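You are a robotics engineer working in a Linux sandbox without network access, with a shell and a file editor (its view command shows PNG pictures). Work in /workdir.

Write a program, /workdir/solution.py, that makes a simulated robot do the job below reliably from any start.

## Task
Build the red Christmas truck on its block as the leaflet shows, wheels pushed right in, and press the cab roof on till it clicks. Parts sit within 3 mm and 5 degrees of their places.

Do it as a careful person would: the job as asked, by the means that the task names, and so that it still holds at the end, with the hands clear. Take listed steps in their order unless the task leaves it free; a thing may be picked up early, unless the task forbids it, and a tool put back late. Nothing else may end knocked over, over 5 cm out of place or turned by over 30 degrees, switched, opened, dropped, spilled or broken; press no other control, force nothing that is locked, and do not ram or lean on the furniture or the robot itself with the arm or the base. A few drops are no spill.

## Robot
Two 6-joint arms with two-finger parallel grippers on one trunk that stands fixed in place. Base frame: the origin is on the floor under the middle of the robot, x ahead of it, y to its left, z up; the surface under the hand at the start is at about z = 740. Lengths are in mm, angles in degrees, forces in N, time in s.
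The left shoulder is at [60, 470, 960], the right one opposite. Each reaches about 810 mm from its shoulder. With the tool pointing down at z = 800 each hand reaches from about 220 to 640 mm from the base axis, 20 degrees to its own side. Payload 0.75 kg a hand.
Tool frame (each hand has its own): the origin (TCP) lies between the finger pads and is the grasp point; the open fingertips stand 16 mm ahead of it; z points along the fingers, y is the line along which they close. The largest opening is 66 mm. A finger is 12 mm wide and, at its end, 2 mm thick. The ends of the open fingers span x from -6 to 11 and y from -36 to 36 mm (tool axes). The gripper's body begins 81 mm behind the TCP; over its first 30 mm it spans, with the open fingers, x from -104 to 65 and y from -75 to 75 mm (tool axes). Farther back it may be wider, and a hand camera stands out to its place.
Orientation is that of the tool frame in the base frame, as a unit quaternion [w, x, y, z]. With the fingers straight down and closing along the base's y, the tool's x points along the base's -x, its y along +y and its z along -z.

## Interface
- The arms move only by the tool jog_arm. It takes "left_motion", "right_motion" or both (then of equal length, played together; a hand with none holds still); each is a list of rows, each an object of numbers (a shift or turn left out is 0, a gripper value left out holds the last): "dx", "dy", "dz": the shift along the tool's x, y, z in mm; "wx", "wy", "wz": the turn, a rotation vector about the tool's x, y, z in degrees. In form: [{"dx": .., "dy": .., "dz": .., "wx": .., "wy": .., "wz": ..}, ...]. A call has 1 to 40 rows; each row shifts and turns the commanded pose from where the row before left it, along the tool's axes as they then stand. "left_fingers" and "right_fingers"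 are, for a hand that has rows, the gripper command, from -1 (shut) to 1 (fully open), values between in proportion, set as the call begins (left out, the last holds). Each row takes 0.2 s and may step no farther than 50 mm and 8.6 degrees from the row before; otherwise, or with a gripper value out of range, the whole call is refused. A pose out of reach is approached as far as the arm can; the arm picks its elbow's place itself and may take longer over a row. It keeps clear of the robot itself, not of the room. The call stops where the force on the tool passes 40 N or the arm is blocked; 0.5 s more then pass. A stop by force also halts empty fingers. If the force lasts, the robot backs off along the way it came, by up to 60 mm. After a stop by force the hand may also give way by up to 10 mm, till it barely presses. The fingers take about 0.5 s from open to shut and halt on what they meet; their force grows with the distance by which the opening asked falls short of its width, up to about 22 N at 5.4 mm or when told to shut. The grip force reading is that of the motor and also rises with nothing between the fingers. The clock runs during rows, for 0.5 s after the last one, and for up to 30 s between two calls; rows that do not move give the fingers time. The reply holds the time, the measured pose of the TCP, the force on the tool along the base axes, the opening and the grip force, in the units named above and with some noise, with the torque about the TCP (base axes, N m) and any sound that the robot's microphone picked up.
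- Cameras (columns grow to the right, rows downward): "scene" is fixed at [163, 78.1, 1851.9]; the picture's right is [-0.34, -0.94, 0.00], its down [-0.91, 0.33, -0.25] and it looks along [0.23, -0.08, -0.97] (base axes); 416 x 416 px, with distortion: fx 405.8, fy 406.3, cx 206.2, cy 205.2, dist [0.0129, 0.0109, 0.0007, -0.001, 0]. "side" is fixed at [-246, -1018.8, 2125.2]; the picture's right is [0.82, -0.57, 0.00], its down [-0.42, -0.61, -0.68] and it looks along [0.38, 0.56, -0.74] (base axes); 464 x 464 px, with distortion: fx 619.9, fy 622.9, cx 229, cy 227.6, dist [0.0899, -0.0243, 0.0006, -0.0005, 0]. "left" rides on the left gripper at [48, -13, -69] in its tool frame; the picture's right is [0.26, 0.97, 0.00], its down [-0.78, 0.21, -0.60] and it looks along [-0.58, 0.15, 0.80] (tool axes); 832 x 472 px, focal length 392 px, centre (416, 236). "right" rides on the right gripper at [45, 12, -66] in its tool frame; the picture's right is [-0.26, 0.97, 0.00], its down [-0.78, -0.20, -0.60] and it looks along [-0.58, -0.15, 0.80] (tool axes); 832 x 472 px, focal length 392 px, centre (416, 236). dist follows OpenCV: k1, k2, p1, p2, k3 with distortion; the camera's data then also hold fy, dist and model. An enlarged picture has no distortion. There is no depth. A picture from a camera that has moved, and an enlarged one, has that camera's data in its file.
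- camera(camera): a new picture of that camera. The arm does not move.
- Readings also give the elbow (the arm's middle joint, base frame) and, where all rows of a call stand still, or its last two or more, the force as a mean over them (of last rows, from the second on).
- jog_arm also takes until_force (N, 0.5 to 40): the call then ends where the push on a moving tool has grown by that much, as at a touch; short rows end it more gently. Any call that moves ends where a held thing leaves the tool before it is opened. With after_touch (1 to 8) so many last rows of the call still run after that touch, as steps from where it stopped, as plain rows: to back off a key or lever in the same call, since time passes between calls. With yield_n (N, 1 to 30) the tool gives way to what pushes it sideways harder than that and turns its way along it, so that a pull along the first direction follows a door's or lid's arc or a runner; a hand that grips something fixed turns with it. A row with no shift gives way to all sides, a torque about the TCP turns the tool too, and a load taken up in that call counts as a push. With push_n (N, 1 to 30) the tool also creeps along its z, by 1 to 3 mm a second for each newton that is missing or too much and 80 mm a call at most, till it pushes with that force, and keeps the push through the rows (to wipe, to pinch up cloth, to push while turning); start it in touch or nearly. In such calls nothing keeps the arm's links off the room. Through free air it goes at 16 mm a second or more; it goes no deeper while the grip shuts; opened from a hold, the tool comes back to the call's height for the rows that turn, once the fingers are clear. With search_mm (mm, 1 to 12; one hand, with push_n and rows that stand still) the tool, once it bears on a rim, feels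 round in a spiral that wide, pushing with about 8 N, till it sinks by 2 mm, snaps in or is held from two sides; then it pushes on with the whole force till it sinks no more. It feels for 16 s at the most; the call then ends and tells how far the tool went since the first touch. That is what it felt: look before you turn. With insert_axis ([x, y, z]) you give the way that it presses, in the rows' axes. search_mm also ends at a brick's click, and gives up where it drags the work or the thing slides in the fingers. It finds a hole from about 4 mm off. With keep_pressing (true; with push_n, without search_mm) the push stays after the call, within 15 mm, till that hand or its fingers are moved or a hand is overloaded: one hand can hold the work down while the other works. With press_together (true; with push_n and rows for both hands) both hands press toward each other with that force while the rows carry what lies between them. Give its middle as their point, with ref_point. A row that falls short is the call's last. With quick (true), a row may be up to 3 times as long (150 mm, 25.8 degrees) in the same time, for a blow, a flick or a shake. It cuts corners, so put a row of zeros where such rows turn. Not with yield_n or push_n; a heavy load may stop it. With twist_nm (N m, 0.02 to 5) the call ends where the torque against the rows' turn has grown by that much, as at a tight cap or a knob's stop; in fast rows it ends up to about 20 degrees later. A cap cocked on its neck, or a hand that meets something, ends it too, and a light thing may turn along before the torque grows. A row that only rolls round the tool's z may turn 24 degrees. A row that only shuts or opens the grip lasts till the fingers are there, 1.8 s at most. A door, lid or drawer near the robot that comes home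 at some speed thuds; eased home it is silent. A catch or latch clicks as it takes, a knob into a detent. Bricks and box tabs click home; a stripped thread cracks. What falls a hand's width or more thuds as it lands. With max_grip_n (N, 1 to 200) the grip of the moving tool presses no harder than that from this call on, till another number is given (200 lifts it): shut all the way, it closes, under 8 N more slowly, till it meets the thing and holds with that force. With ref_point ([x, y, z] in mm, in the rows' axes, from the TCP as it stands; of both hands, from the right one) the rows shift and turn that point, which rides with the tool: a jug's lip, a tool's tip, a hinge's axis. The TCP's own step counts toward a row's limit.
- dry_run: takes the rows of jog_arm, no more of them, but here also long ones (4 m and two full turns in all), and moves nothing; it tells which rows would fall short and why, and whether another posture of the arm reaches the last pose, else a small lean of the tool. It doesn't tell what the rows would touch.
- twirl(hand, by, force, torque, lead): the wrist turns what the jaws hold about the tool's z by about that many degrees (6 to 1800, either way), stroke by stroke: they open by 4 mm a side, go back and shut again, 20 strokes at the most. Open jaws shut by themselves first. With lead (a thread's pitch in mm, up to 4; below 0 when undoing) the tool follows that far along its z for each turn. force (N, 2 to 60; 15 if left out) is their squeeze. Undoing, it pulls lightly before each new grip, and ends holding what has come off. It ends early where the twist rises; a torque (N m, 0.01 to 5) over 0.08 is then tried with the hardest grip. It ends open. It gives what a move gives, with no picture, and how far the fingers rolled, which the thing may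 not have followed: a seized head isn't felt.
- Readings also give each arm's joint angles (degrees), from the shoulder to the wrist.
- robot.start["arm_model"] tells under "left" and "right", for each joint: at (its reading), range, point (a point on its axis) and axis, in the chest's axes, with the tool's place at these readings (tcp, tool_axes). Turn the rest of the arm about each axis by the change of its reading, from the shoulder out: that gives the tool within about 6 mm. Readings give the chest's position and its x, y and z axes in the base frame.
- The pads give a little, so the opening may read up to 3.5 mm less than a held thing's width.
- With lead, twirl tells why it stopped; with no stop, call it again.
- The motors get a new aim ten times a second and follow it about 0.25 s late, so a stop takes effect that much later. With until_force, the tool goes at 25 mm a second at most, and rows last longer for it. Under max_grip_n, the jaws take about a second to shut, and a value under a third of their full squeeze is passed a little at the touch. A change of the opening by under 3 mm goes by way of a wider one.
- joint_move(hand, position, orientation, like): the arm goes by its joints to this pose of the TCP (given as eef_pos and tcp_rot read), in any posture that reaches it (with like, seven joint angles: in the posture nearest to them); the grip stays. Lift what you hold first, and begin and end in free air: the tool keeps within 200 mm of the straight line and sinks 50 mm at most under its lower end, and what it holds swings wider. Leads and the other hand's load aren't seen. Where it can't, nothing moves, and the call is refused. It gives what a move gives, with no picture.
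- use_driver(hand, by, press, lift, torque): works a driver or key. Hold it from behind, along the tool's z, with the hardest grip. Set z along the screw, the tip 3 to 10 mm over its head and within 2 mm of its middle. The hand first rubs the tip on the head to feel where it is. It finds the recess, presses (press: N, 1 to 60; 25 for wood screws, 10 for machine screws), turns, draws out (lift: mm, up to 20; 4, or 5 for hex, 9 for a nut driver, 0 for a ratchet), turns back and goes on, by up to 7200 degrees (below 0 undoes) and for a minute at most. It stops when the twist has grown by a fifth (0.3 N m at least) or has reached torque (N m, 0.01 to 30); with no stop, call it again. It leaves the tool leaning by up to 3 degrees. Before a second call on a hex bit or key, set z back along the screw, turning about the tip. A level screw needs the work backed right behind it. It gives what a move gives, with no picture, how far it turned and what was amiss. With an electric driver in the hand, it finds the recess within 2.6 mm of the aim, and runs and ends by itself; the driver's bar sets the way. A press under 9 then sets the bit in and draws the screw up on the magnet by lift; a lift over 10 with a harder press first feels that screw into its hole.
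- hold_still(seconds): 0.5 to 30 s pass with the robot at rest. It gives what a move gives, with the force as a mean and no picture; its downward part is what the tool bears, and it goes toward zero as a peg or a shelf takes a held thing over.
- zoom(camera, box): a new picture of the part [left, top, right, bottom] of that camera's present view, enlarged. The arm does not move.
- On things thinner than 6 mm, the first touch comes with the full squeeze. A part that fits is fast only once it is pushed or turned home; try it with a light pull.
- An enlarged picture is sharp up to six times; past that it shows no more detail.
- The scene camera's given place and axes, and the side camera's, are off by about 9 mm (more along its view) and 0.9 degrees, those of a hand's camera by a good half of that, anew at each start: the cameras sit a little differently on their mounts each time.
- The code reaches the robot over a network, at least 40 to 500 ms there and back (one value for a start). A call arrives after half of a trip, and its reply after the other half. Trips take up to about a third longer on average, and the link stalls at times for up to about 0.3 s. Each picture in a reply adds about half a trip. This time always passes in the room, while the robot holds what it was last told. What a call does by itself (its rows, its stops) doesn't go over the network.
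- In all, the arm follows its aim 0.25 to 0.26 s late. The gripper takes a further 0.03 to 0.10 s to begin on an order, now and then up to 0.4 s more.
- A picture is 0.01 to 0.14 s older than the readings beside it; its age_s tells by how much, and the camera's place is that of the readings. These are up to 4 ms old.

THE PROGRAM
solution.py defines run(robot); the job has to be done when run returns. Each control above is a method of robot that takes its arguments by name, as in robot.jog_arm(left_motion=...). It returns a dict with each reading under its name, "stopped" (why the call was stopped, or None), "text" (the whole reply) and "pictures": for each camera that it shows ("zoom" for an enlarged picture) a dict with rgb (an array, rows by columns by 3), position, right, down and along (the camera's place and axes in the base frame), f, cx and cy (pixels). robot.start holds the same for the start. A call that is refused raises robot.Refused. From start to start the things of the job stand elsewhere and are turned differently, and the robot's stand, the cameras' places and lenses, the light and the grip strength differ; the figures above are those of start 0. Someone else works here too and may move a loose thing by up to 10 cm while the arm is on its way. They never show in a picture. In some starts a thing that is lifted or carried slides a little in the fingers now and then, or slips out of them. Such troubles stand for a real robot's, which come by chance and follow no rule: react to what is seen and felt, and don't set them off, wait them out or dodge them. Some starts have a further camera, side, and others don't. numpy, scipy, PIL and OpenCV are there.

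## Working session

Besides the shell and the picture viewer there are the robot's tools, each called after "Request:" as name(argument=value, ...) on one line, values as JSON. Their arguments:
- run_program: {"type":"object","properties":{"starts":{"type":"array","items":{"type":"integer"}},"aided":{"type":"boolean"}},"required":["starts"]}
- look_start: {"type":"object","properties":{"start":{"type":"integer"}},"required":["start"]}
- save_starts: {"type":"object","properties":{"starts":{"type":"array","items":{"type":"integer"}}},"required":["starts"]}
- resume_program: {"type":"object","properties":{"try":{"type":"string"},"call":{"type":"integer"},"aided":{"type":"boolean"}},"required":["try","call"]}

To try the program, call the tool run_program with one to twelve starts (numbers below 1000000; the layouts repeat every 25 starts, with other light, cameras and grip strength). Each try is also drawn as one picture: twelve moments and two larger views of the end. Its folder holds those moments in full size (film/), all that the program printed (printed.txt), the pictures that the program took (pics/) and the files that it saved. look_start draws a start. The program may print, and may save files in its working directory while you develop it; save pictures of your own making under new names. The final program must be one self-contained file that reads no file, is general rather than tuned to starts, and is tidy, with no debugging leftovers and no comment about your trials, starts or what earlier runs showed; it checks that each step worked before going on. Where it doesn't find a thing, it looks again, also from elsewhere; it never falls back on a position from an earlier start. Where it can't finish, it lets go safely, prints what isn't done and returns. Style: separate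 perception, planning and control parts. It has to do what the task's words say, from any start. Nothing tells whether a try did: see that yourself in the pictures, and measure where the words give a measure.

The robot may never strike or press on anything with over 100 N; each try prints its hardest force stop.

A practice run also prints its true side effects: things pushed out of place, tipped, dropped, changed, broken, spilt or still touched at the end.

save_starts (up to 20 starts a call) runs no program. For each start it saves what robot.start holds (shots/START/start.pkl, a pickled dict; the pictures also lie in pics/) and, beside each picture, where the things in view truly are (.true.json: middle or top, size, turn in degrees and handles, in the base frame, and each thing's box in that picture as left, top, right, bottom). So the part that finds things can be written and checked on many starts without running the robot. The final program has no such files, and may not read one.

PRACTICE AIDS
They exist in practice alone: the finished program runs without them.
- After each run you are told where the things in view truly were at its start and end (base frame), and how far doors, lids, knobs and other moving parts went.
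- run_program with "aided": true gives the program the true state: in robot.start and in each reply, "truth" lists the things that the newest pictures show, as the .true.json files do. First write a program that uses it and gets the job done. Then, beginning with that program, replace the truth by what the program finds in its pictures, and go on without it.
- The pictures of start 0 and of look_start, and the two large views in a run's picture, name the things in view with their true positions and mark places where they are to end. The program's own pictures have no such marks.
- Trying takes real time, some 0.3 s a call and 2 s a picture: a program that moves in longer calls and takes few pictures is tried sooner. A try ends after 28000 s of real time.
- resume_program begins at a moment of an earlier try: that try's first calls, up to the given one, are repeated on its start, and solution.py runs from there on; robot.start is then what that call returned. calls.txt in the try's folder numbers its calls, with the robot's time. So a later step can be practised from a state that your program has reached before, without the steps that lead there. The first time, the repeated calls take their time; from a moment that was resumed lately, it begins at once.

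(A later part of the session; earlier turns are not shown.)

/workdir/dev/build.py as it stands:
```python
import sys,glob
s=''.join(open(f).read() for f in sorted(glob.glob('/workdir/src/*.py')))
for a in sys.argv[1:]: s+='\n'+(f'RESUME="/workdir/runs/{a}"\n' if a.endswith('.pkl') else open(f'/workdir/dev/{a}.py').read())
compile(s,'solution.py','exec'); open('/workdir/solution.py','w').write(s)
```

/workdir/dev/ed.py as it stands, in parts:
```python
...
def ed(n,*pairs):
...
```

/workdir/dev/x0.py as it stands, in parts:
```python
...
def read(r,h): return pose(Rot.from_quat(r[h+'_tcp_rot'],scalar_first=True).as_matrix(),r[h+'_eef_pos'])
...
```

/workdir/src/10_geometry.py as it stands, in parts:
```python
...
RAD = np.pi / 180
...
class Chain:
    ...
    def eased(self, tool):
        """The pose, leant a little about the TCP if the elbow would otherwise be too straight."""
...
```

```bash
cd /workdir && cat src/65_skills.py src/28_kinds.py
```

```text
class Worker:
    """What one arm can do, guided by its camera: take, put down, fit and press."""

    TRIALS = ((0, 0), (0, 0), (1, 0), (-1, 0), (0, 1), (0, -1), (2, 0), (-2, 0), (0, 2), (0, -2))
    TIP = PAD + 3 * Z

    def __init__(self, robot, world, eyes, hand):
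        self.world, self.eyes, self.hand = world, eyes, hand
        self.arm, self.planner = Arm(robot, world, hand), Planner(hand)
        self.partner, self.is_parked, self.is_helping = None, False, False

    def relief(self, *but):
        return Relief([body for body in self.world.things if body not in (*but, self.hand.held)])

    def _relief_with_partner(self):
        """The other arm is given a wide berth."""
        others = [] if self.partner.is_parked else self.partner.hand.bodies
        return Relief([body for body in self.world.things if body is not self.hand.held]
                      + [Body(body.name, body.shape, pose((x, y, 20)) @ body.pose)
                         for body in others for x in (-15, 15) for y in (-15, 15)])

    def _travel(self, goal, opening=None):
        """Goes to a pose by a clear way. The fingers don't open till they have room."""
        hand, relief = self.hand, self._relief_with_partner()
        for _ in range(3):
            widest = max(hand.opening, opening or 0)
            route = self.planner.route(relief, self.arm.postures(goal), widest)
            roomy = np.argmax(self.planner.room(relief, hand.model.forward(route), widest) >= 8)
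            if roomy and widest > hand.opening + 1:
                self.arm.travel(route[:roomy + 1])
                route = route[roomy:]
            self.arm.travel(route, opening)
            if self.arm.miss() < Arm.FAR_OFF:
                return
        raise Mishap(f"the {hand.side} arm fell short of its goal")

    def go(self, goal, opening=None):
        self.partner.park()
        self.is_parked = False
        self._travel(goal, opening)

    def park(self):
        """Waits beside the bench, out of the way and out of the scene camera's view."""
        if not self.is_parked:
            sign = self.hand.sign
            self._travel(pose(self.hand.model.shoulder + (270, 150 * sign, 40), rot(29 * sign * Z) @ rot(180 * Y)))
            self.is_parked, self.is_helping = True, False

    def aim(self, target, wish):
        """Points the camera at a spot from about this direction. Tells whether the arm could."""
        if not self.is_helping:
            self.partner.park()
        camera, distance = self.hand.camera.local, VIEW_DISTANCE + 25 * self.is_helping
        sight = camera[:3, :3] @ unit((0, -0.2, 1))
        goal = self.planner.pointing(self._relief_with_partner(), camera[:3, 3] + distance * sight,
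                                     target, sight, wish, WIDEST)
        if goal is not None:
            self.is_parked = False
            self._travel(goal, None if self.hand.held else WIDEST)
        return goal is not None

    def view(self, target, wish, subject):
        """Looks at a spot. Tells whether the subject showed."""
        return self.aim(target, wish) and self.eyes.look(self.hand, subject)

    def watch(self, shift=0.4, lean=1.0):
        """Measures how the held part sits, with the other hand's camera first if it is near.

        Tells whether it showed.
        """
        part, seen = self.hand.held, False
        if self.hand.opening < 2:
            raise Mishap(f"the {part.name} has slipped out of the fingers")
        part.loosen_in_grip(shift, lean)
        for worker in (self.partner, self):
            if not worker.is_parked:
                seen |= self.eyes.look(worker.hand, None if seen else part)
        return seen

    def lend_an_eye(self, part):
        """Comes to look at the part in the other hand, whose own camera may see it only edge-on."""
        screens, used = self.world.things + self.partner.hand.bodies, []
        part.loosen_in_grip(1, 3)
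        for _ in range(2):
            used.append(clearest_sight(part, screens, self.hand.model.shoulder, used))
            self.is_helping = True
            seen = self.view(part.middle, used[-1], part)
            self.is_helping = not self.is_parked
            if seen:
                return True
        return False

    def pick(self, part, carry):
        hand, arm = self.hand, self.arm
        grip, opening = carry.pick_grip, min(carry.width + PICK_PLAY, WIDEST)
        planned = part.pose @ grip
        way = self.planner.way_out(self.relief(part), planned, opening, part)
        self.go(pose(STAND_OFF * way) @ planned, opening)
        for distance, step in ((18, 10), (0, 6)):
            part.loosen(0.7, 0.5, 0.5, 0.7)
            if not self.eyes.look(hand, part):
                self.world.forget(part)
                raise Mishap(f"the {part.name} is no longer where it was")
            moved, turned = gap(planned, part.pose @ grip)
            if moved > 6 or turned > 7:
                raise Mishap(f"the {part.name} lies otherwise than it seemed")
            arm.line(pose(distance * way) @ part.pose @ grip, step, free=distance > 0, exact=True)
        part.failed_grips.append(grip)
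        part.loosen(2, 1, 3, 4)
        if 1.2 < arm.miss() < 8:
            arm.line(part.pose @ grip, free=False, exact=True)
        if arm.miss() > 5:
            raise Mishap(f"the fingers met something on the way to the {part.name}")
        arm.grip()
        if not max(2, carry.width - 6) < hand.opening < carry.width + 6:
            raise Mishap(f"the fingers missed the {part.name}")
        if part.seat:
            self.world.jostle_truck()
        rise = 30 * Z if not part.seat else -part.seat.way * (part.seat.depth + 6)
        self.world.unseat(part)
        part.attach(hand.tool)
        part.settle_in_grip(carry.square_grip)
        hand.held = part
        arm.line(pose(rise) @ hand.tool.pose, 6)
        self.watch(1.5, 6)
        part.failed_grips.pop()

    def let_go(self, part, play=RELEASE_PLAY):
        hand = self.hand
        opening = min(hand.opening + play, WIDEST)
        hand.held = None
        self.arm.set_fingers(opening)
        way = self.planner.way_out(self.relief(part), hand.tool.pose, opening, part)
        self.arm.line(pose(STAND_OFF * way) @ hand.tool.pose, 8)

    def put_down(self, wish=None):
        """Sets the held part down on the board, in the wished pose if the grip allows it."""
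        part, relief = self.hand.held, self.relief()
        goal = None if wish is None else self.planner.best_goal(relief, [(wish, 0)])
        for rests in (part.kind.rests, [(part.pose[2, :3], 0)]):
            if goal is None:
                goal = self.planner.best_goal(relief, rest_poses(part.kind, relief, rests))
        if goal is None:
            raise Mishap(f"there is no way to put the {part.name} down")
        self.go(pose(20 * Z) @ goal @ inv(part.local))
        self.watch()
        self.arm.line(pose(5 * Z) @ goal @ inv(part.local), 6)
        self.arm.creep(pose(-0.7 * Z) @ goal @ inv(part.local))
        part.attach(None)
        self.let_go(part, PICK_PLAY)
        part.loosen(1.5, 1, 2, 2)
        if not self.eyes.look(self.hand, part):
            self.world.forget(part)

    def fit(self, seat):
        """Brings the held part over its seat, lines it up by sight and slides it in."""
        hand, arm, world, part = self.hand, self.arm, self.world, self.hand.held
        relief = self.relief()
        entry = self.planner.best_goal(relief, entries(seat))
        if entry is None:
            raise Mishap(f"the {part.name} is held so that it won't go in")
        inside = seat.depth - seat.misfit(entry)[0]
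        entry = inv(seat.pose) @ entry
        across = [X, np.cross(seat.way, X)]

        def tool_at(depth, aside=(0, 0)):
            shift = (depth - inside) * seat.way + np.dot(aside, across)
            return pose(shift) @ seat.pose @ entry @ inv(part.local)

        hover, is_near = 2.5 if seat.kind is WHEEL else 4, False
        arm.heard_click = False
        for trial, aside in enumerate(self.TRIALS):
            if world.chassis.doubt > (2.5 if is_near else 1.5):
                self.view(world.chassis.middle, -Z, world.chassis)
                is_near = False
            is_flat, seen = seat.kind in (GRILLE, TAILGATE, RAIL), True
            if not is_near:
                self.go(pose(self.planner.way_in(relief, tool_at(-hover), 55 * is_flat)) @ tool_at(-hover))
                seen = self.watch()
            if self.partner.is_parked and (trial > 1 or is_flat or not seen):
                seen |= self.partner.lend_an_eye(part)
            if not seen:
                raise Mishap(f"the {part.name} isn't seen in the fingers")
            if not is_near:
                arm.line(pose(self.planner.way_in(relief, tool_at(-hover))) @ tool_at(-hover), exact=True)
                arm.creep(tool_at(-hover, aside), lag=6)
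                is_near = True
            self.watch(0.2, 0.5)
            arm.land(tool_at(-hover, aside), seat.way, apply(part.local, part.kind.guides))
            if self._slide_in(tool_at(0, aside), seat, seat.depth if part.kind in PRESS_FORCES else inside):
                world.jostle_truck()
                self.watch(0.8, 2)
                proud, beside, _ = seat.misfit(part.pose)
                if proud < seat.depth - 3 and beside < 4:
                    break
            else:
                world.jostle_truck(0.4)
                part.loosen_in_grip(0.4, 1)
            proud = seat.misfit(part.pose)[0]
            arm.line(pose(-seat.way * max(seat.depth + hover - proud, hover)) @ hand.tool.pose, 5)
        else:
            raise Mishap(f"the {part.name} won't go into its place")
        if part.kind in PRESS_FORCES:
            arm.push(PRESS_FORCES[part.kind] * seat.way, part.local[:3, 3])
        else:
            arm.relax()
        self.partner.park()
        world.seat_part(seat, part)
        self.let_go(part)
        world.jostle_truck()
        seat.expect_sliding()

    def _slide_in(self, mouth, seat, wanted):
        """Feels for the seat with the held part, and slides it in so deep. Tells whether it entered."""
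        foot = self.hand.held.local[:3, 3]
        for probe in (4, 6.5):
            self.arm.creep(pose(probe * seat.way) @ mouth, lag=8, exact=True)
            if (apply(self.hand.tool.pose, foot) - apply(mouth, foot)) @ seat.way > 2.8:
                if wanted + 1.5 > probe:
                    self.arm.creep(pose((wanted + 1.5) * seat.way) @ mouth, exact=True)
                return True
        return False

    def _touch(self, point, way, beyond):
        """Sets the tips of the shut fingers against a point. Returns the pose from which they came."""
        start = self.planner.pointing(self.relief(), self.TIP, point - 7 * way, Z, unit(way - 1.3 * Z), 0)
        if start is None:
            raise Mishap("there is no room for the fingertips")
        self.go(pose(15 * Z - 5 * way) @ start, 0)
        self.eyes.look(self.hand)
        self.arm.line(start, 6, exact=True)
        self.arm.creep(pose((7 + beyond) * way) @ start)
        return start

    def press(self, seat):
        """Presses a part home with the tips of the shut fingers."""
        part = seat.part
        start = self._touch(apply(part.pose, part.kind.button), seat.way, 2 + seat.misfit(part.pose)[0])
        self.arm.push(PRESS_FORCES.get(part.kind, 5) * seat.way, self.TIP)
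        self.arm.line(start, 4)
        self.world.jostle_truck()
        seat.expect_sliding()

    def _slide_board(self, shift):
        before = self.hand.tool.pose
        try:
            self.arm.drag(shift)
        finally:
            self.world.shift_bench(pose((apply(before, PAD) - apply(self.hand.tool.pose, PAD)) * (1, 1, 0)))
            self.world.jostle_truck(2)
            self.world.needs_survey = True

    def draw_board(self, shift):
        """Draws the board nearer by a peg of the chassis, which bears against the board's front fence."""
        chassis, opening = self.world.chassis, 8 + PICK_PLAY
        self.view(chassis.middle, -Z, chassis)
        tools = chassis.pose @ np.array([tool for tool, _, _ in pinches([TOWING_PEG], X, 8, leans=(-10, 0, 10))])
        best = self.planner.best_of(self.relief(chassis), tools, opening)
        if best is None:
            raise Mishap("there is no room to take hold of the chassis")
        self.go(pose(30 * Z) @ tools[best], opening)
        self.eyes.look(self.hand)
        self.arm.line(pose(15 * Z) @ tools[best], 6, exact=True)
        self.arm.line(tools[best], 4, free=False, exact=True)
        self.arm.grip()
        if not 4 < self.hand.opening < 10:
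            raise Mishap("the fingers missed the peg")
        self._slide_board(shift)
        self.arm.set_fingers(opening)
        self.arm.line(pose(30 * Z) @ self.hand.tool.pose, 8)

    def push_board(self, shift):
        """Pushes the board away by its front fence."""
        self._touch(FRONT_FENCE, X, 1)
        self._slide_board(shift)
        self.arm.line(pose(10 * Z - 20 * X) @ self.hand.tool.pose, 8)

    def recover(self):
        """After a mishap: puts down what is still held, or else opens and backs away."""
        hand = self.hand
        if self.is_parked or self.is_helping:
            return self.park()
        self.world.jostle_truck()
        for _ in range(3):
            if hand.held and hand.opening > 2:
                try:
                    self.arm.line(pose(8 * Z) @ hand.tool.pose)
                    self.watch(1.5, 6)
                    return self.put_down()
                except Mishap as mishap:
                    print(f"Then {mishap}.")
        if hand.held:
            self.world.forget(hand.held)
            hand.held = None
        self.arm.set_fingers(min(hand.opening + PICK_PLAY, WIDEST))


PAD = np.array([3.9, 0, 13])
WIDEST = 66.0
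DECK = 36.0
LEANS = tuple(range(-70, 71, 10))
FINE_LEANS = tuple(range(-65, 66, 5))
ALL_ROUND = tuple(range(-180, 180, 15))
FRAIL = 8
SKEWS, ASKEW = (-5, 0, 5), (0, -10, 10, -20, 20)


def pinches(points, closing, width, leans=LEANS, skews=(0,), cost=0.0, up=Z, depth=0.0):
    """Ways to grip across `closing` at these points: (tool pose in the part, width, cost).

    The tool comes from `up`, leans about the closing line and is skewed out of square with it.
    The point lies `depth` behind the pads.
    """
    out = []
    for point, lean, skew, side in itertools.product(points, leans, skews, (1, -1)):
        z = rot(lean * closing) @ -up
        tool = pose(point, np.stack([np.cross(side * closing, z), side * closing, z], 1))
        out.append((tool @ turn(skew * X) @ pose(depth * Z - PAD), width, cost + 0.25 * abs(skew)))
    return out


class Kind:
    """One sort of part: its shape, the turns that leave it the same, its grips and its rests.

    `grips` has a row for each way to hold it and a column for each of those turns. A thin part
    squares itself up between the pads, so `takes` adds columns in which it is taken askew. A
    rest is the part's own direction that points up, with a cost for putting it down like that.
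    `button` is where a fingertip may press it home. A frail grip serves only to turn it over.
    `lookalike` is a turn after which it is easily taken for the same.
    """

    def __init__(self, name, shape, axis, folds, grips, rests, button, askew=(0,), lookalike=None):
        self.name, self.shape, self.axis, self.rests, self.button = name, shape, axis, rests, button
        self.lookalike = lookalike
        self.is_round = folds > 2
        self.guides = ([shape.high * axis] if axis is Y else
                       [(0.7 * x, 0.5 * y, shape.low[2]) for x, y, _ in (shape.low, shape.high)])
        self.twins = np.array([turn(axis * 360 * k / folds) for k in range(folds)])
        tools, self.widths, self.costs = (np.array(column) for column in zip(*grips))
        self.grips = self.twins @ tools[:, None]
        self.takes = np.hstack([self.grips @ pose(PAD, rot(skew * X)) @ pose(-PAD) for skew in askew])
        self.take_costs = np.repeat(0.4 * np.abs(askew), folds)


def wheel_kind():
    grips = pinches([(0, -8.5, 0)], X, 46, leans=range(-90, 91, 10), depth=3)
    grips += pinches([(0, -6.5, 0)], X, 46, leans=range(-90, -19, 10), cost=3)
    grips = [(tool, width, cost + 4 * abs(tool[1, 2] - 0.4)) for tool, width, cost in grips]
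    return Kind("wheel", wheel_shape(), Y, 24, grips, [(Z, 2), (Y, 0)], (0, -15, 0))


def hood_kind():
    grips = (pinches([(-28, 0, 19)], Y, 50, cost=1)
             + pinches([(0, 0, 27.5)], Y, 49, leans=(-10, 0, 10), cost=7))
    return Kind("hood", hood_shape(), Z, 2, grips, [(Z, 0)], (0, 0, 37.5), (0, -10, 10))


def cab_kind():
    grips = (pinches([(0, 0, 55)], X, 56, leans=ALL_ROUND)
             + pinches([(0, y, 55) for y in (-22, 22)], X, 56, cost=3))
    return Kind("cab", cab_shape(), Z, 2, grips, [(Z, 0)], (0, 0, 80), (0, -10, 10))


def roof_kind():
    grips = (pinches([(0, 0, 8)], X, 57.4, leans=ALL_ROUND)
             + pinches([(0, 25, 8)], X, 57.4, cost=3))
    return Kind("roof", roof_shape(), Z, 2, grips, [(Z, 0)], (0, 0, 14))


def plate_kind(name, shape):
    half, top = shape.high[1:]
    corners = [(0, y, top - 5) for y in (7 - half, 0, half - 7)]
    grips = (pinches(corners, X, 5.8, leans=FINE_LEANS, skews=SKEWS)
             + pinches([(0, 0, top - 6)], Y, 2 * half, skews=(-10, 0, 10), cost=1))
    for side in (1, -1):
        grips += pinches([(3.8 * side, 0, top - 5)], Y, 2 * half, leans=side * np.arange(45, 91, 5), cost=3)
    return Kind(name, shape, Z, 1, grips, [(X, 0), (-X, 0), (Z, 2)], (0, 0, top))


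def bed_side_kind():
    grips = (pinches([(0, -15, 5)], X, 62.5, leans=range(-180, 180, 10), cost=FRAIL)
             + pinches([(x, 0, 17) for x in (-40, 40)], Z, 34, leans=ALL_ROUND, up=Y, cost=2))
    for x in (-50, -38, 0, 38, 50):
        grips += pinches([(x, 0, 26 if x else 30)], Y, 13.8, leans=FINE_LEANS, skews=SKEWS,
                         cost=(x / 45) ** 2)
    return Kind("bed side", bed_side_shape(), Z, 1, grips, [(Z, 0), (-Y, 0)], (0, 0, 34), ASKEW)


def rail_kind():
    grips = (pinches([(x, 5.8, 31.7) for x in (-42, 42)], X, 9.6, leans=range(-70, -19, 5), cost=FRAIL, depth=1.2)
             + pinches([(x, 5.8, 1.9) for x in (-42, 42)], X, 9.6, leans=range(-150, -119, 10), cost=FRAIL, depth=2)
             + pinches([(x, 0.5, 17.5) for x in (-26, 0, 26)], Z, 22.7, up=Y, cost=1)
             + pinches([(42, 0, 25)], Y, 11.6, leans=FINE_LEANS, skews=SKEWS, cost=1))
    for x in (0, 26):
        grips += pinches([(x, 0, 24)], Y, 5.8, leans=FINE_LEANS, skews=SKEWS, cost=x / 50)
    return Kind("stake rail", rail_shape(), Z, 2, grips, [(Z, 2), (Y, 0), (-Z, 9)], (0, 0, 29), ASKEW,
                pose(35 * Z, rot(180 * X)))


def tree_kind():
    grips = (pinches([(0, 0, 50)], X, 33, leans=range(0, 151, 10), depth=5)
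             + pinches([(0, 0, 74)], X, 25, leans=range(0, 121, 10), depth=5, cost=1))
    return Kind("tree", tree_shape(), Z, 24, grips, [(Z, 0), (unit((1, 0, -0.114)), 4)], None)


KINDS = (WHEEL, CAB, HOOD, ROOF, GRILLE, BED_SIDE, TAILGATE, TREE, RAIL) = (
    wheel_kind(), cab_kind(), hood_kind(), roof_kind(), plate_kind("grille", grille_shape()),
    bed_side_kind(), plate_kind("tailgate", tailgate_shape()), tree_kind(), rail_kind())
PRESS_FORCES = {WHEEL: 6, ROOF: 14}
WEIGHTS = {CAB: 2.6, HOOD: 0.9, ROOF: 0.5, BED_SIDE: 0.4}
HOLDERS = {GRILLE: [pose((-25, 245, 2))], TAILGATE: [pose((45, 260, 2))],
           RAIL: [pose((100, y, 16)) for y in (195, -195)], TREE: [pose((130, y, 2)) for y in (265, -265)]}
FRONT_FENCE, TOWING_PEG = np.array([-147.4, 0, 10]), np.array([-64, 0, 4])


class Seat(Frame):
    """A part's place on the truck. The part goes in along `way`, guided for the last `depth`."""

    def __init__(self, name, kind, local, chassis, depth, on=None):
        super().__init__(local, chassis)
        self.name, self.kind, self.depth, self.on = name, kind, depth, on
        self.on_host = None if on is None else inv(on.local) @ local
        self.part, self.is_done, self.presses = None, False, 0

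    @property
    def way(self):
        return self.pose[:3, :3] @ (Y if self.kind is WHEEL else -Z)

    def expect_sliding(self):
        """The part has been let go or pressed, so it may be anywhere between where it was and home."""
        part, (proud, _, turned) = self.part, self.misfit(self.part.pose)
        home = min(self.pose @ self.kind.twins, key=lambda twin: gap(twin, part.pose)[1])
        part.pose = pose(-0.3 * max(proud, 0) * self.way) @ home
        slide = np.r_[self.way @ part.pose[:3, :3], 0, 0, 0] * (0.8 + 0.4 * abs(proud))
        part.spread = part.spread + np.outer(slide, slide)
        part.loosen(0.6, 0.3, 1 + 0.7 * turned, 1)

    def misfit(self, where):
        """For a part at this pose: how far it stands proud, how far aside, and how far turned."""
        local, middle = inv(self.pose) @ where, self.kind.shape.middle
        offset = apply(where, middle) - apply(self.pose, middle)
        if self.kind.is_round:
            turned = angle(local[:3, :3] @ self.kind.axis, self.kind.axis)
        else:
            turned = norm(rotvec(local @ self.kind.twins), axis=1).min()
        return -offset @ self.way, norm(np.cross(offset, self.way)), turned

    def holds(self, where):
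        """Whether a part at this pose has entered it, if only part of the way."""
        proud, beside, turned = self.misfit(where)
        return -3 < proud < self.depth - 1.5 and beside < 4 and turned < 12


def truck_seats(chassis):
    """The seats in the order of the leaflet."""
    sides = (("left", 1, rot(180 * Z)), ("right", -1, np.eye(3)))
    wheels = [Seat(f"{end} {name} wheel", WHEEL, pose((x, 42 * sign, -9), facing), chassis, 22)
              for name, sign, facing in sides for end, x in (("front", -82), ("rear", 72))]
    cab = Seat("cab", CAB, pose((-17, 0, 0)), chassis, 12)
    beds = [Seat(f"{name} bed side", BED_SIDE, pose((72, 35 * sign, 0), facing), chassis, 12)
            for name, sign, facing in sides]
    return [*wheels, cab, Seat("hood", HOOD, pose((-82, 0, 0)), chassis, 12),
            Seat("roof", ROOF, pose((-17, 0, 72)), chassis, 8, on=cab),
            Seat("grille", GRILLE, pose((-122, 0, -10)), chassis, 10), *beds,
            Seat("tailgate", TAILGATE, pose((122, 0, -10)), chassis, 10),
            Seat("rear tree", TREE, pose((98, 0, -9)), chassis, 9),
            Seat("front tree", TREE, pose((46, 0, -9)), chassis, 9),
            *[Seat(f"{name} stake rail", RAIL, bed.local @ pose(32.2 * Z), chassis, 13.5, on=bed)
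              for (name, _, _), bed in zip(sides, beds)]]
```

```bash
cd /workdir && sed -n 150,234p src/10_geometry.py && cat src/35_world.py
```

```text
    LEAST_ELBOW, EASY_ELBOW, LEAST_WRIST = 12, 20, 8

    def __init__(self, model, chest):
        real = [0, 1, 3, 4, 5, 6]
        point = apply(chest, np.array(model["point"])[real])
        axis = np.array(model["axis"])[real] @ chest[:3, :3].T
        tool = chest @ pose(model["tcp"], squared_up(np.array(model["tool_axes"]).T))
        self.shoulder = point[1]
        self.upper = norm(point[2] - point[1])
        self.fore = norm(point[4] - point[2])
        self.hand = norm(tool[:3, 3] - point[4])
        self.low, self.high = np.full(6, -np.inf), np.full(6, np.inf)
        self.middle = np.zeros(6)
        joints = self.inverse(tool)[0]
        sense = np.sign(np.sum(self.axes(joints)[1] * axis, 1))
        at = np.array(model["at"])[real]
        ends = joints[:, None] + sense[:, None] * (np.array(model["range"])[real] - at[:, None])
        self.low, self.high = ends.min(1), ends.max(1)
        self.middle = ends.mean(1)

    def _links(self, joints):
        q = np.moveaxis(np.asarray(joints, float) * RAD, -1, 0)
        upper = rot_z(q[0]) @ rot_y(q[1])
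        fore = upper @ rot_y(q[2]) @ rot_z(q[3])
        hand = fore @ rot_y(q[4]) @ rot_z(q[5])
        elbow = self.shoulder + self.upper * upper[..., 2]
        wrist = elbow + self.fore * fore[..., 2]
        return upper, fore, hand, elbow, wrist

    def elbow_and_wrist(self, joints):
        return self._links(joints)[3:]

    def forward(self, joints):
        _, _, hand, _, wrist = self._links(joints)
        out = np.zeros(hand.shape[:-2] + (4, 4))
        out[..., :3, :3] = hand
        out[..., :3, 3] = wrist + self.hand * hand[..., 2]
        out[..., 3, 3] = 1
        return out

    def axes(self, joints):
        """A point on each joint's axis, and its direction."""
        upper, fore, hand, elbow, wrist = self._links(joints)
        return (np.array([self.shoulder, self.shoulder, elbow, wrist, wrist, wrist]),
                np.array([Z, upper[:, 1], upper[:, 1], fore[:, 2], fore[:, 1], hand[:, 2]]))

    def jacobian(self, joints):
        """Twist of the tool, in its own axes, for a degree of each joint."""
        tool = self.forward(joints)
        point, axis = self.axes(joints)
        shift = np.cross(axis, tool[:3, 3] - point) * RAD
        return np.hstack([shift @ tool[:3, :3], axis @ tool[:3, :3]]).T

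    def inverse(self, tool):
        """Joint angles for a pose, and the degrees that they have to spare."""
        reach = tool[..., :3, 3] - self.hand * tool[..., :3, 2] - self.shoulder
        flat = np.hypot(reach[..., 0], reach[..., 1])
        cosine = (np.sum(reach ** 2, -1) - self.upper ** 2 - self.fore ** 2) / (
            2 * self.upper * self.fore)
        waist = np.arctan2(reach[..., 1], reach[..., 0])
        elbow = np.arccos(np.clip(cosine, -1, 1))
        lean = np.arctan2(flat, reach[..., 2]) - np.arctan2(
            self.fore * np.sin(elbow), self.upper + self.fore * np.cos(elbow))
        rest = np.swapaxes(rot_z(waist) @ rot_y(lean + elbow), -1, -2) @ tool[..., :3, :3]
        joints = np.stack([waist, lean, elbow, np.arctan2(rest[..., 1, 2], rest[..., 0, 2]),
                           np.arccos(np.clip(rest[..., 2, 2], -1, 1)),
                           np.arctan2(rest[..., 2, 1], -rest[..., 2, 0])], -1) / RAD
        joints = (joints - self.middle + 180) % 360 - 180 + self.middle
        return joints, self.spare(joints)

    def spare(self, joints):
        """The degrees left to the nearest limit, or to a nearly straight elbow or wrist."""
        bent = np.minimum(joints[..., 2] - self.LEAST_ELBOW, joints[..., 4] - self.LEAST_WRIST)
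        return np.minimum(bent, np.minimum(joints - self.low, self.high - joints).min(-1))

    def eased(self, tool):
        """The pose, leant a little about the TCP if the elbow would otherwise be too straight."""
        longest = (self.upper + self.fore) * np.cos(self.EASY_ELBOW / 2 * RAD)
        reach = tool[:3, 3] - self.shoulder
        lean, turned = rot(0.2 * unit(np.cross(tool[:3, 2], reach))), tool[:3, :3]
        for _ in range(60):
            if norm(reach - self.hand * turned[:, 2]) < longest:
                break
            turned = lean @ turned
        return pose(tool[:3, 3], turned)


# ======================================================================================
# Perception: what is known of the arms and the bench
# ======================================================================================

class ArmModel:
    """Where the tool truly is for the joint angles that the motors read.

    The errors are a twist of the base, a twist of the tool and the offsets of the four middle
    joints. They are learnt from every picture in which the hand's camera finds the board.
    """

    SPREAD = np.array([14, 14, 16, 0.7, 0.7, 1.3, 2, 2, 2, 0.7, 0.7, 2.5, 0.8, 0.8, 3, 1.8])
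    SCATTER = np.diag([0.35, 0.35, 0.35, 0.12, 0.12, 0.12]) ** 2

    def __init__(self, chain, bench):
        self.chain, self.bench, self.base = chain, bench, np.eye(4)
        self.errors = np.zeros(len(self.SPREAD))
        self.covariance = np.diag(self.SPREAD ** 2)
        self.sightings = []
        self.trim = np.eye(4)

    def terms(self, errors):
        return (twisted(np.eye(4), errors[:6]) @ self.base, twisted(np.eye(4), errors[6:12]),
                np.r_[0, errors[12:], 0])

    def _forward(self, joints, errors):
        base, tool, offsets = self.terms(errors)
        return base @ self.chain.forward(joints + offsets) @ tool

    def forward(self, joints):
        return self.bench.pose @ self._forward(joints, self.errors) @ self.trim

    def inverse(self, where, ease=False):
        base, tool, offsets = self.terms(self.errors)
        where = inv(self.bench.pose @ base) @ where @ inv(tool @ self.trim)
        joints, spare = self.chain.inverse(self.chain.eased(where) if ease else where)
        joints = joints - offsets
        return joints, np.minimum(spare, self.chain.spare(joints))

    def elbow_and_wrist(self, joints):
        base, _, offsets = self.terms(self.errors)
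        return [apply(self.bench.pose @ base, point)
                for point in self.chain.elbow_and_wrist(joints + offsets)]

    @property
    def shoulder(self):
        return apply(self.bench.pose @ self.terms(self.errors)[0], self.chain.shoulder)

    def _slopes(self, joints):
        here = self._forward(joints, self.errors)
        return np.stack([twist_between(here, self._forward(joints, self.errors + 0.01 * step)) / 0.01
                         for step in np.eye(len(self.errors))], -1)

    def uncertainty(self, joints):
        slopes = self._slopes(joints)
        return slopes @ self.covariance @ slopes.T + self.SCATTER

    def learn(self, joints, seen, information):
        weight = information @ np.linalg.inv(np.eye(6) + self.SCATTER @ information)
        self.sightings.append((joints, seen, weight))
        all_joints, all_seen, weights = (np.array(column) for column in zip(*self.sightings))
        for _ in range(3):
            slopes = self._slopes(all_joints)
            miss = twist_between(self._forward(all_joints, self.errors), all_seen)
            surprise = np.einsum("ni,nij,nj->n", miss, weights, miss)
            pull = np.einsum("nik,nij,n->nkj", slopes, weights, 1 / (1 + surprise / (20 + 3 * np.median(surprise))))
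            self.covariance = np.linalg.inv(np.diag(self.SPREAD ** -2) + np.einsum("nkj,njl->kl", pull, slopes))
            self.errors = self.errors + self.covariance @ (
                np.einsum("nkj,nj->k", pull, miss) - self.errors / self.SPREAD ** 2)
        self.trim = inv(self._forward(joints, self.errors)) @ seen


def tool_reading(reply, side):
    turning = Rotation.from_quat(np.roll(reply[f"{side}_tcp_rot"], -1))
    return pose(reply[f"{side}_eef_pos"], turning.as_matrix())


class Hand:
    """The state of one arm, with the bodies by which it hides things from the cameras."""

    def __init__(self, side, start, bench):
        self.side = side
        self.sign = 1 if side == "left" else -1
        chest = pose(start["chest position"], squared_up(np.array(start["chest axes"]).T))
        self.chain = Chain(start["arm_model"][side], chest)
        self.model = ArmModel(self.chain, bench)
        self.given_mount = inv(tool_reading(start, side)) @ camera_pose(start["pictures"][side])
        self.tool = Frame(parent=bench)
        self.camera = Frame(self.given_mount, self.tool)
        self.gripper = Body("gripper", gripper_shape(-13 * self.sign), parent=self.tool)
        self.fingers = [Body("finger", finger_shape(s, 0.6), parent=self.tool) for s in (1, -1)]
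        self.links = [Body("link", link_shape(length, 50), parent=bench)
                      for length in (self.chain.upper, self.chain.fore)]
        self.bodies = [*self.fingers, self.gripper, *self.links]
        self.joints = self.opening = self.held = None
        self.take(start)

    def take(self, reply):
        self.opening = reply[f"{self.side}_grip_width"]
        for finger, sign in zip(self.fingers, (1, -1)):
            finger.local = pose(sign * self.opening / 2 * Y)
        self.joints = self.chain.inverse(tool_reading(reply, self.side))[0]
        self.place()

    def place(self):
        self.tool.pose = self.model.forward(self.joints)
        points = [self.model.shoulder, *self.model.elbow_and_wrist(self.joints)]
        for link, a, b in zip(self.links, points, points[1:]):
            link.pose = pose(a, swing(Z, unit(b - a)))


def spread_about(centre, axes, deviations):
    """Covariance of a body's twist from deviations along and about some axes through a point of it."""
    lever = np.cross(centre, axes.T).T * RAD
    root = np.block([[axes, lever], [0 * axes, axes]]) * deviations
    return root @ root.T


class Movable(Body):
    """A body that may move, with the covariance of its pose and how well it matched when last seen."""

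    def __init__(self, name, shape, where):
        super().__init__(name, shape, where)
        self.spread = np.zeros((6, 6))
        self.match = None
        self.loosen(0.2, 0.05, 0.05, 0.1)

    def loosen(self, across, up, tip, swivel):
        self.spread = self.spread + spread_about(self.shape.middle, self.pose[:3, :3].T,
                                                 (across, across, up, tip, tip, swivel))

    @property
    def doubt(self):
        """By about how far a point of it may be off."""
        return np.sqrt(np.diag(self.spread) @ np.repeat((1, (self.shape.radius * RAD) ** 2), 3) / 2)


class Part(Movable):
    def __init__(self, kind, where):
        super().__init__(kind.name, kind.shape, where)
        self.kind = kind
        self.seat = None
        self.failed_grips = []
        self.is_doubtful, self.times_aside = False, 0

    def relabel(self, twin):
        """Turns its axes in a way that leaves the part the same."""
        back = np.kron(np.eye(2), twin[:3, :3].T)
        self.local, self.spread = self.local @ twin, back @ self.spread @ back.T

    def settle_in_grip(self, grip):
        """The pads square it up and bring it midway between them."""
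        self.local = pose(PAD, swing(self.local[:3, :3] @ grip[:3, 1], Y)) @ pose(-PAD) @ self.local
        self.local = pose(-apply(self.local @ grip, PAD) * Y) @ self.local
        self.spread = np.zeros((6, 6))

    def loosen_in_grip(self, shift, lean):
        pads = inv(self.local) @ pose(PAD)
        self.spread = self.spread + spread_about(pads[:3, 3], pads[:3, :3],
                                                 (shift, 0.5 * shift, shift, 0.7 * lean, lean, 0.4 * lean))


class World:
    """Everything in the frame of the board. What stays put when the board slides rides on `bench`."""

    def __init__(self, start):
        self.bench = Frame()
        self.table = Body("table", table_shape(), parent=self.bench)
        self.platform = Body("platform", platform_shape(), parent=self.bench)
        self.divider = Body("divider", divider_shape(), pose((-15, -348, -9)), self.bench)
        self.leaflet = Body("leaflet", leaflet_shape(), pose((340, 0, -9)), self.bench)
        self.scene_camera = Frame(parent=self.bench)
        self.hands = [Hand(side, start, self.bench) for side in ("left", "right")]
        self.board = Body("board", board_shape())
        self.chassis = Movable("chassis", chassis_shape(), pose(DECK * Z))
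        self.seats = truck_seats(self.chassis)
        self.parts = []
        self.needs_survey = True

    def place_robot(self, base):
        self.platform.local = base
        for hand in self.hands:
            hand.model.base = base
            hand.place()

    def seat_part(self, seat, part):
        part.attach(seat.parent)
        seat.part, part.seat, seat.presses = part, seat, 0
        for other in self.seats:
            if other.on is seat:
                other.parent, other.local = part, other.on_host

    def unseat(self, part):
        if part.seat:
            part.seat.part, part.seat.is_done, part.seat = None, False, None
        part.attach(None)

    def forget(self, part):
        self.unseat(part)
        self.parts.remove(part)
        self.needs_survey = True

    def shift_bench(self, motion):
        """The board has slid, so that seen from it all else has moved like this."""
        self.bench.local = motion @ self.bench.local
        for part in self.loose:
            if np.any(np.abs(part.middle[:2]) > self.board.shape.high[:2]):
                part.local = motion @ part.local
            part.loosen(1, 0.5, 1, 1)

    @property
    def loose(self):
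        return [part for part in self.parts if part.parent is None]

    def lacks(self, kind):
        return sum(part.kind is kind for part in self.parts) < sum(seat.kind is kind for seat in self.seats)

    def jostle_truck(self, share=1.0):
        """After a touch the chassis may have shifted between its fences, and the parts on it."""
        self.chassis.loosen(1.2 * share, 0, 0, 1.3 * share)
        for part in self.parts:
            if part.seat:
                part.loosen(0.3 * share, 0, 0, 0.2 * share)

    @property
    def things(self):
        return [self.table, self.platform, self.board, self.divider, self.leaflet, self.chassis,
                *self.parts]

    @property
    def arms(self):
        return [body for hand in self.hands for body in hand.bodies]

    @property
    def scenery(self):
        return self.things + self.arms
```

```bash
cd /workdir && cat dev/ed.py && python - <<'E'
exec(open('/workdir/dev/ed.py').read())
ed(10,'''        longest = (self.upper + self.fore) * np.cos(self.EASY_ELBOW / 2 * RAD)
''','''        if tool.ndim > 2:
            return np.array([self.eased(one) for one in tool])
        longest = (self.upper + self.fore) * np.cos(self.EASY_ELBOW / 2 * RAD)
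''')
E
python dev/build.py hook truthsurvey && (time timeout 550 python dev/fake.py 8 2>&1 | tail -n 5 | cut -c1-200); tail -n 5 /tmp/fake_start8/log.txt | cut -c1-200
```

```text
import glob
def ed(n,*pairs):
    f=glob.glob(f'/workdir/src/{n}_*.py')[0] if isinstance(n,int) else n; s=open(f).read()
    for a,b in zip(pairs[::2],pairs[1::2]):
        if isinstance(a,tuple):
            assert s.count(a[0])==1,(f,a[0],s.count(a[0])); i=s.index(a[0]); j=s.index(a[1],i+1) if a[1] else len(s); s=s[:i]+b+s[j:]
        else:
            assert s.count(a)==1,(f,a,s.count(a)); s=s.replace(a,b)
    open(f,'w').write(s)
 923.7 == front tree 0.1s tree [ 79. -263. 50.] cost 0 r w33 tilt10 gaze46 skew0 spare19 at[ 1. -0. 45.] short0/0
 973.2 == left stake rail 0.2s stake rail [100. 195. 26.] cost 5 l w6 tilt30 gaze14 skew5 spare17 at[ 0. 0. 24.] short0/0
1056.1 == right stake rail 0.1s stake rail [ 306. -321. 13.] cost 13 r w6 tilt15 gaze22 skew0 spare30 at[-26. 0. 24.] short0/0
1198.9 END cpu 20 MB 186

1132.6  misfit fit right stake rail [-1.5 0.1 0. ]
1157.9  creep True [-0. 0. -0.]
1188.3 BENCH [-105. -0. -0.] [0. 0. 0.] [ 0. -0. 0.]
1198.9 SURVEY
1198.9 END cpu 20 MB 186
real	0m20.703s
user	0m19.972s
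sys	0m0.586s
```

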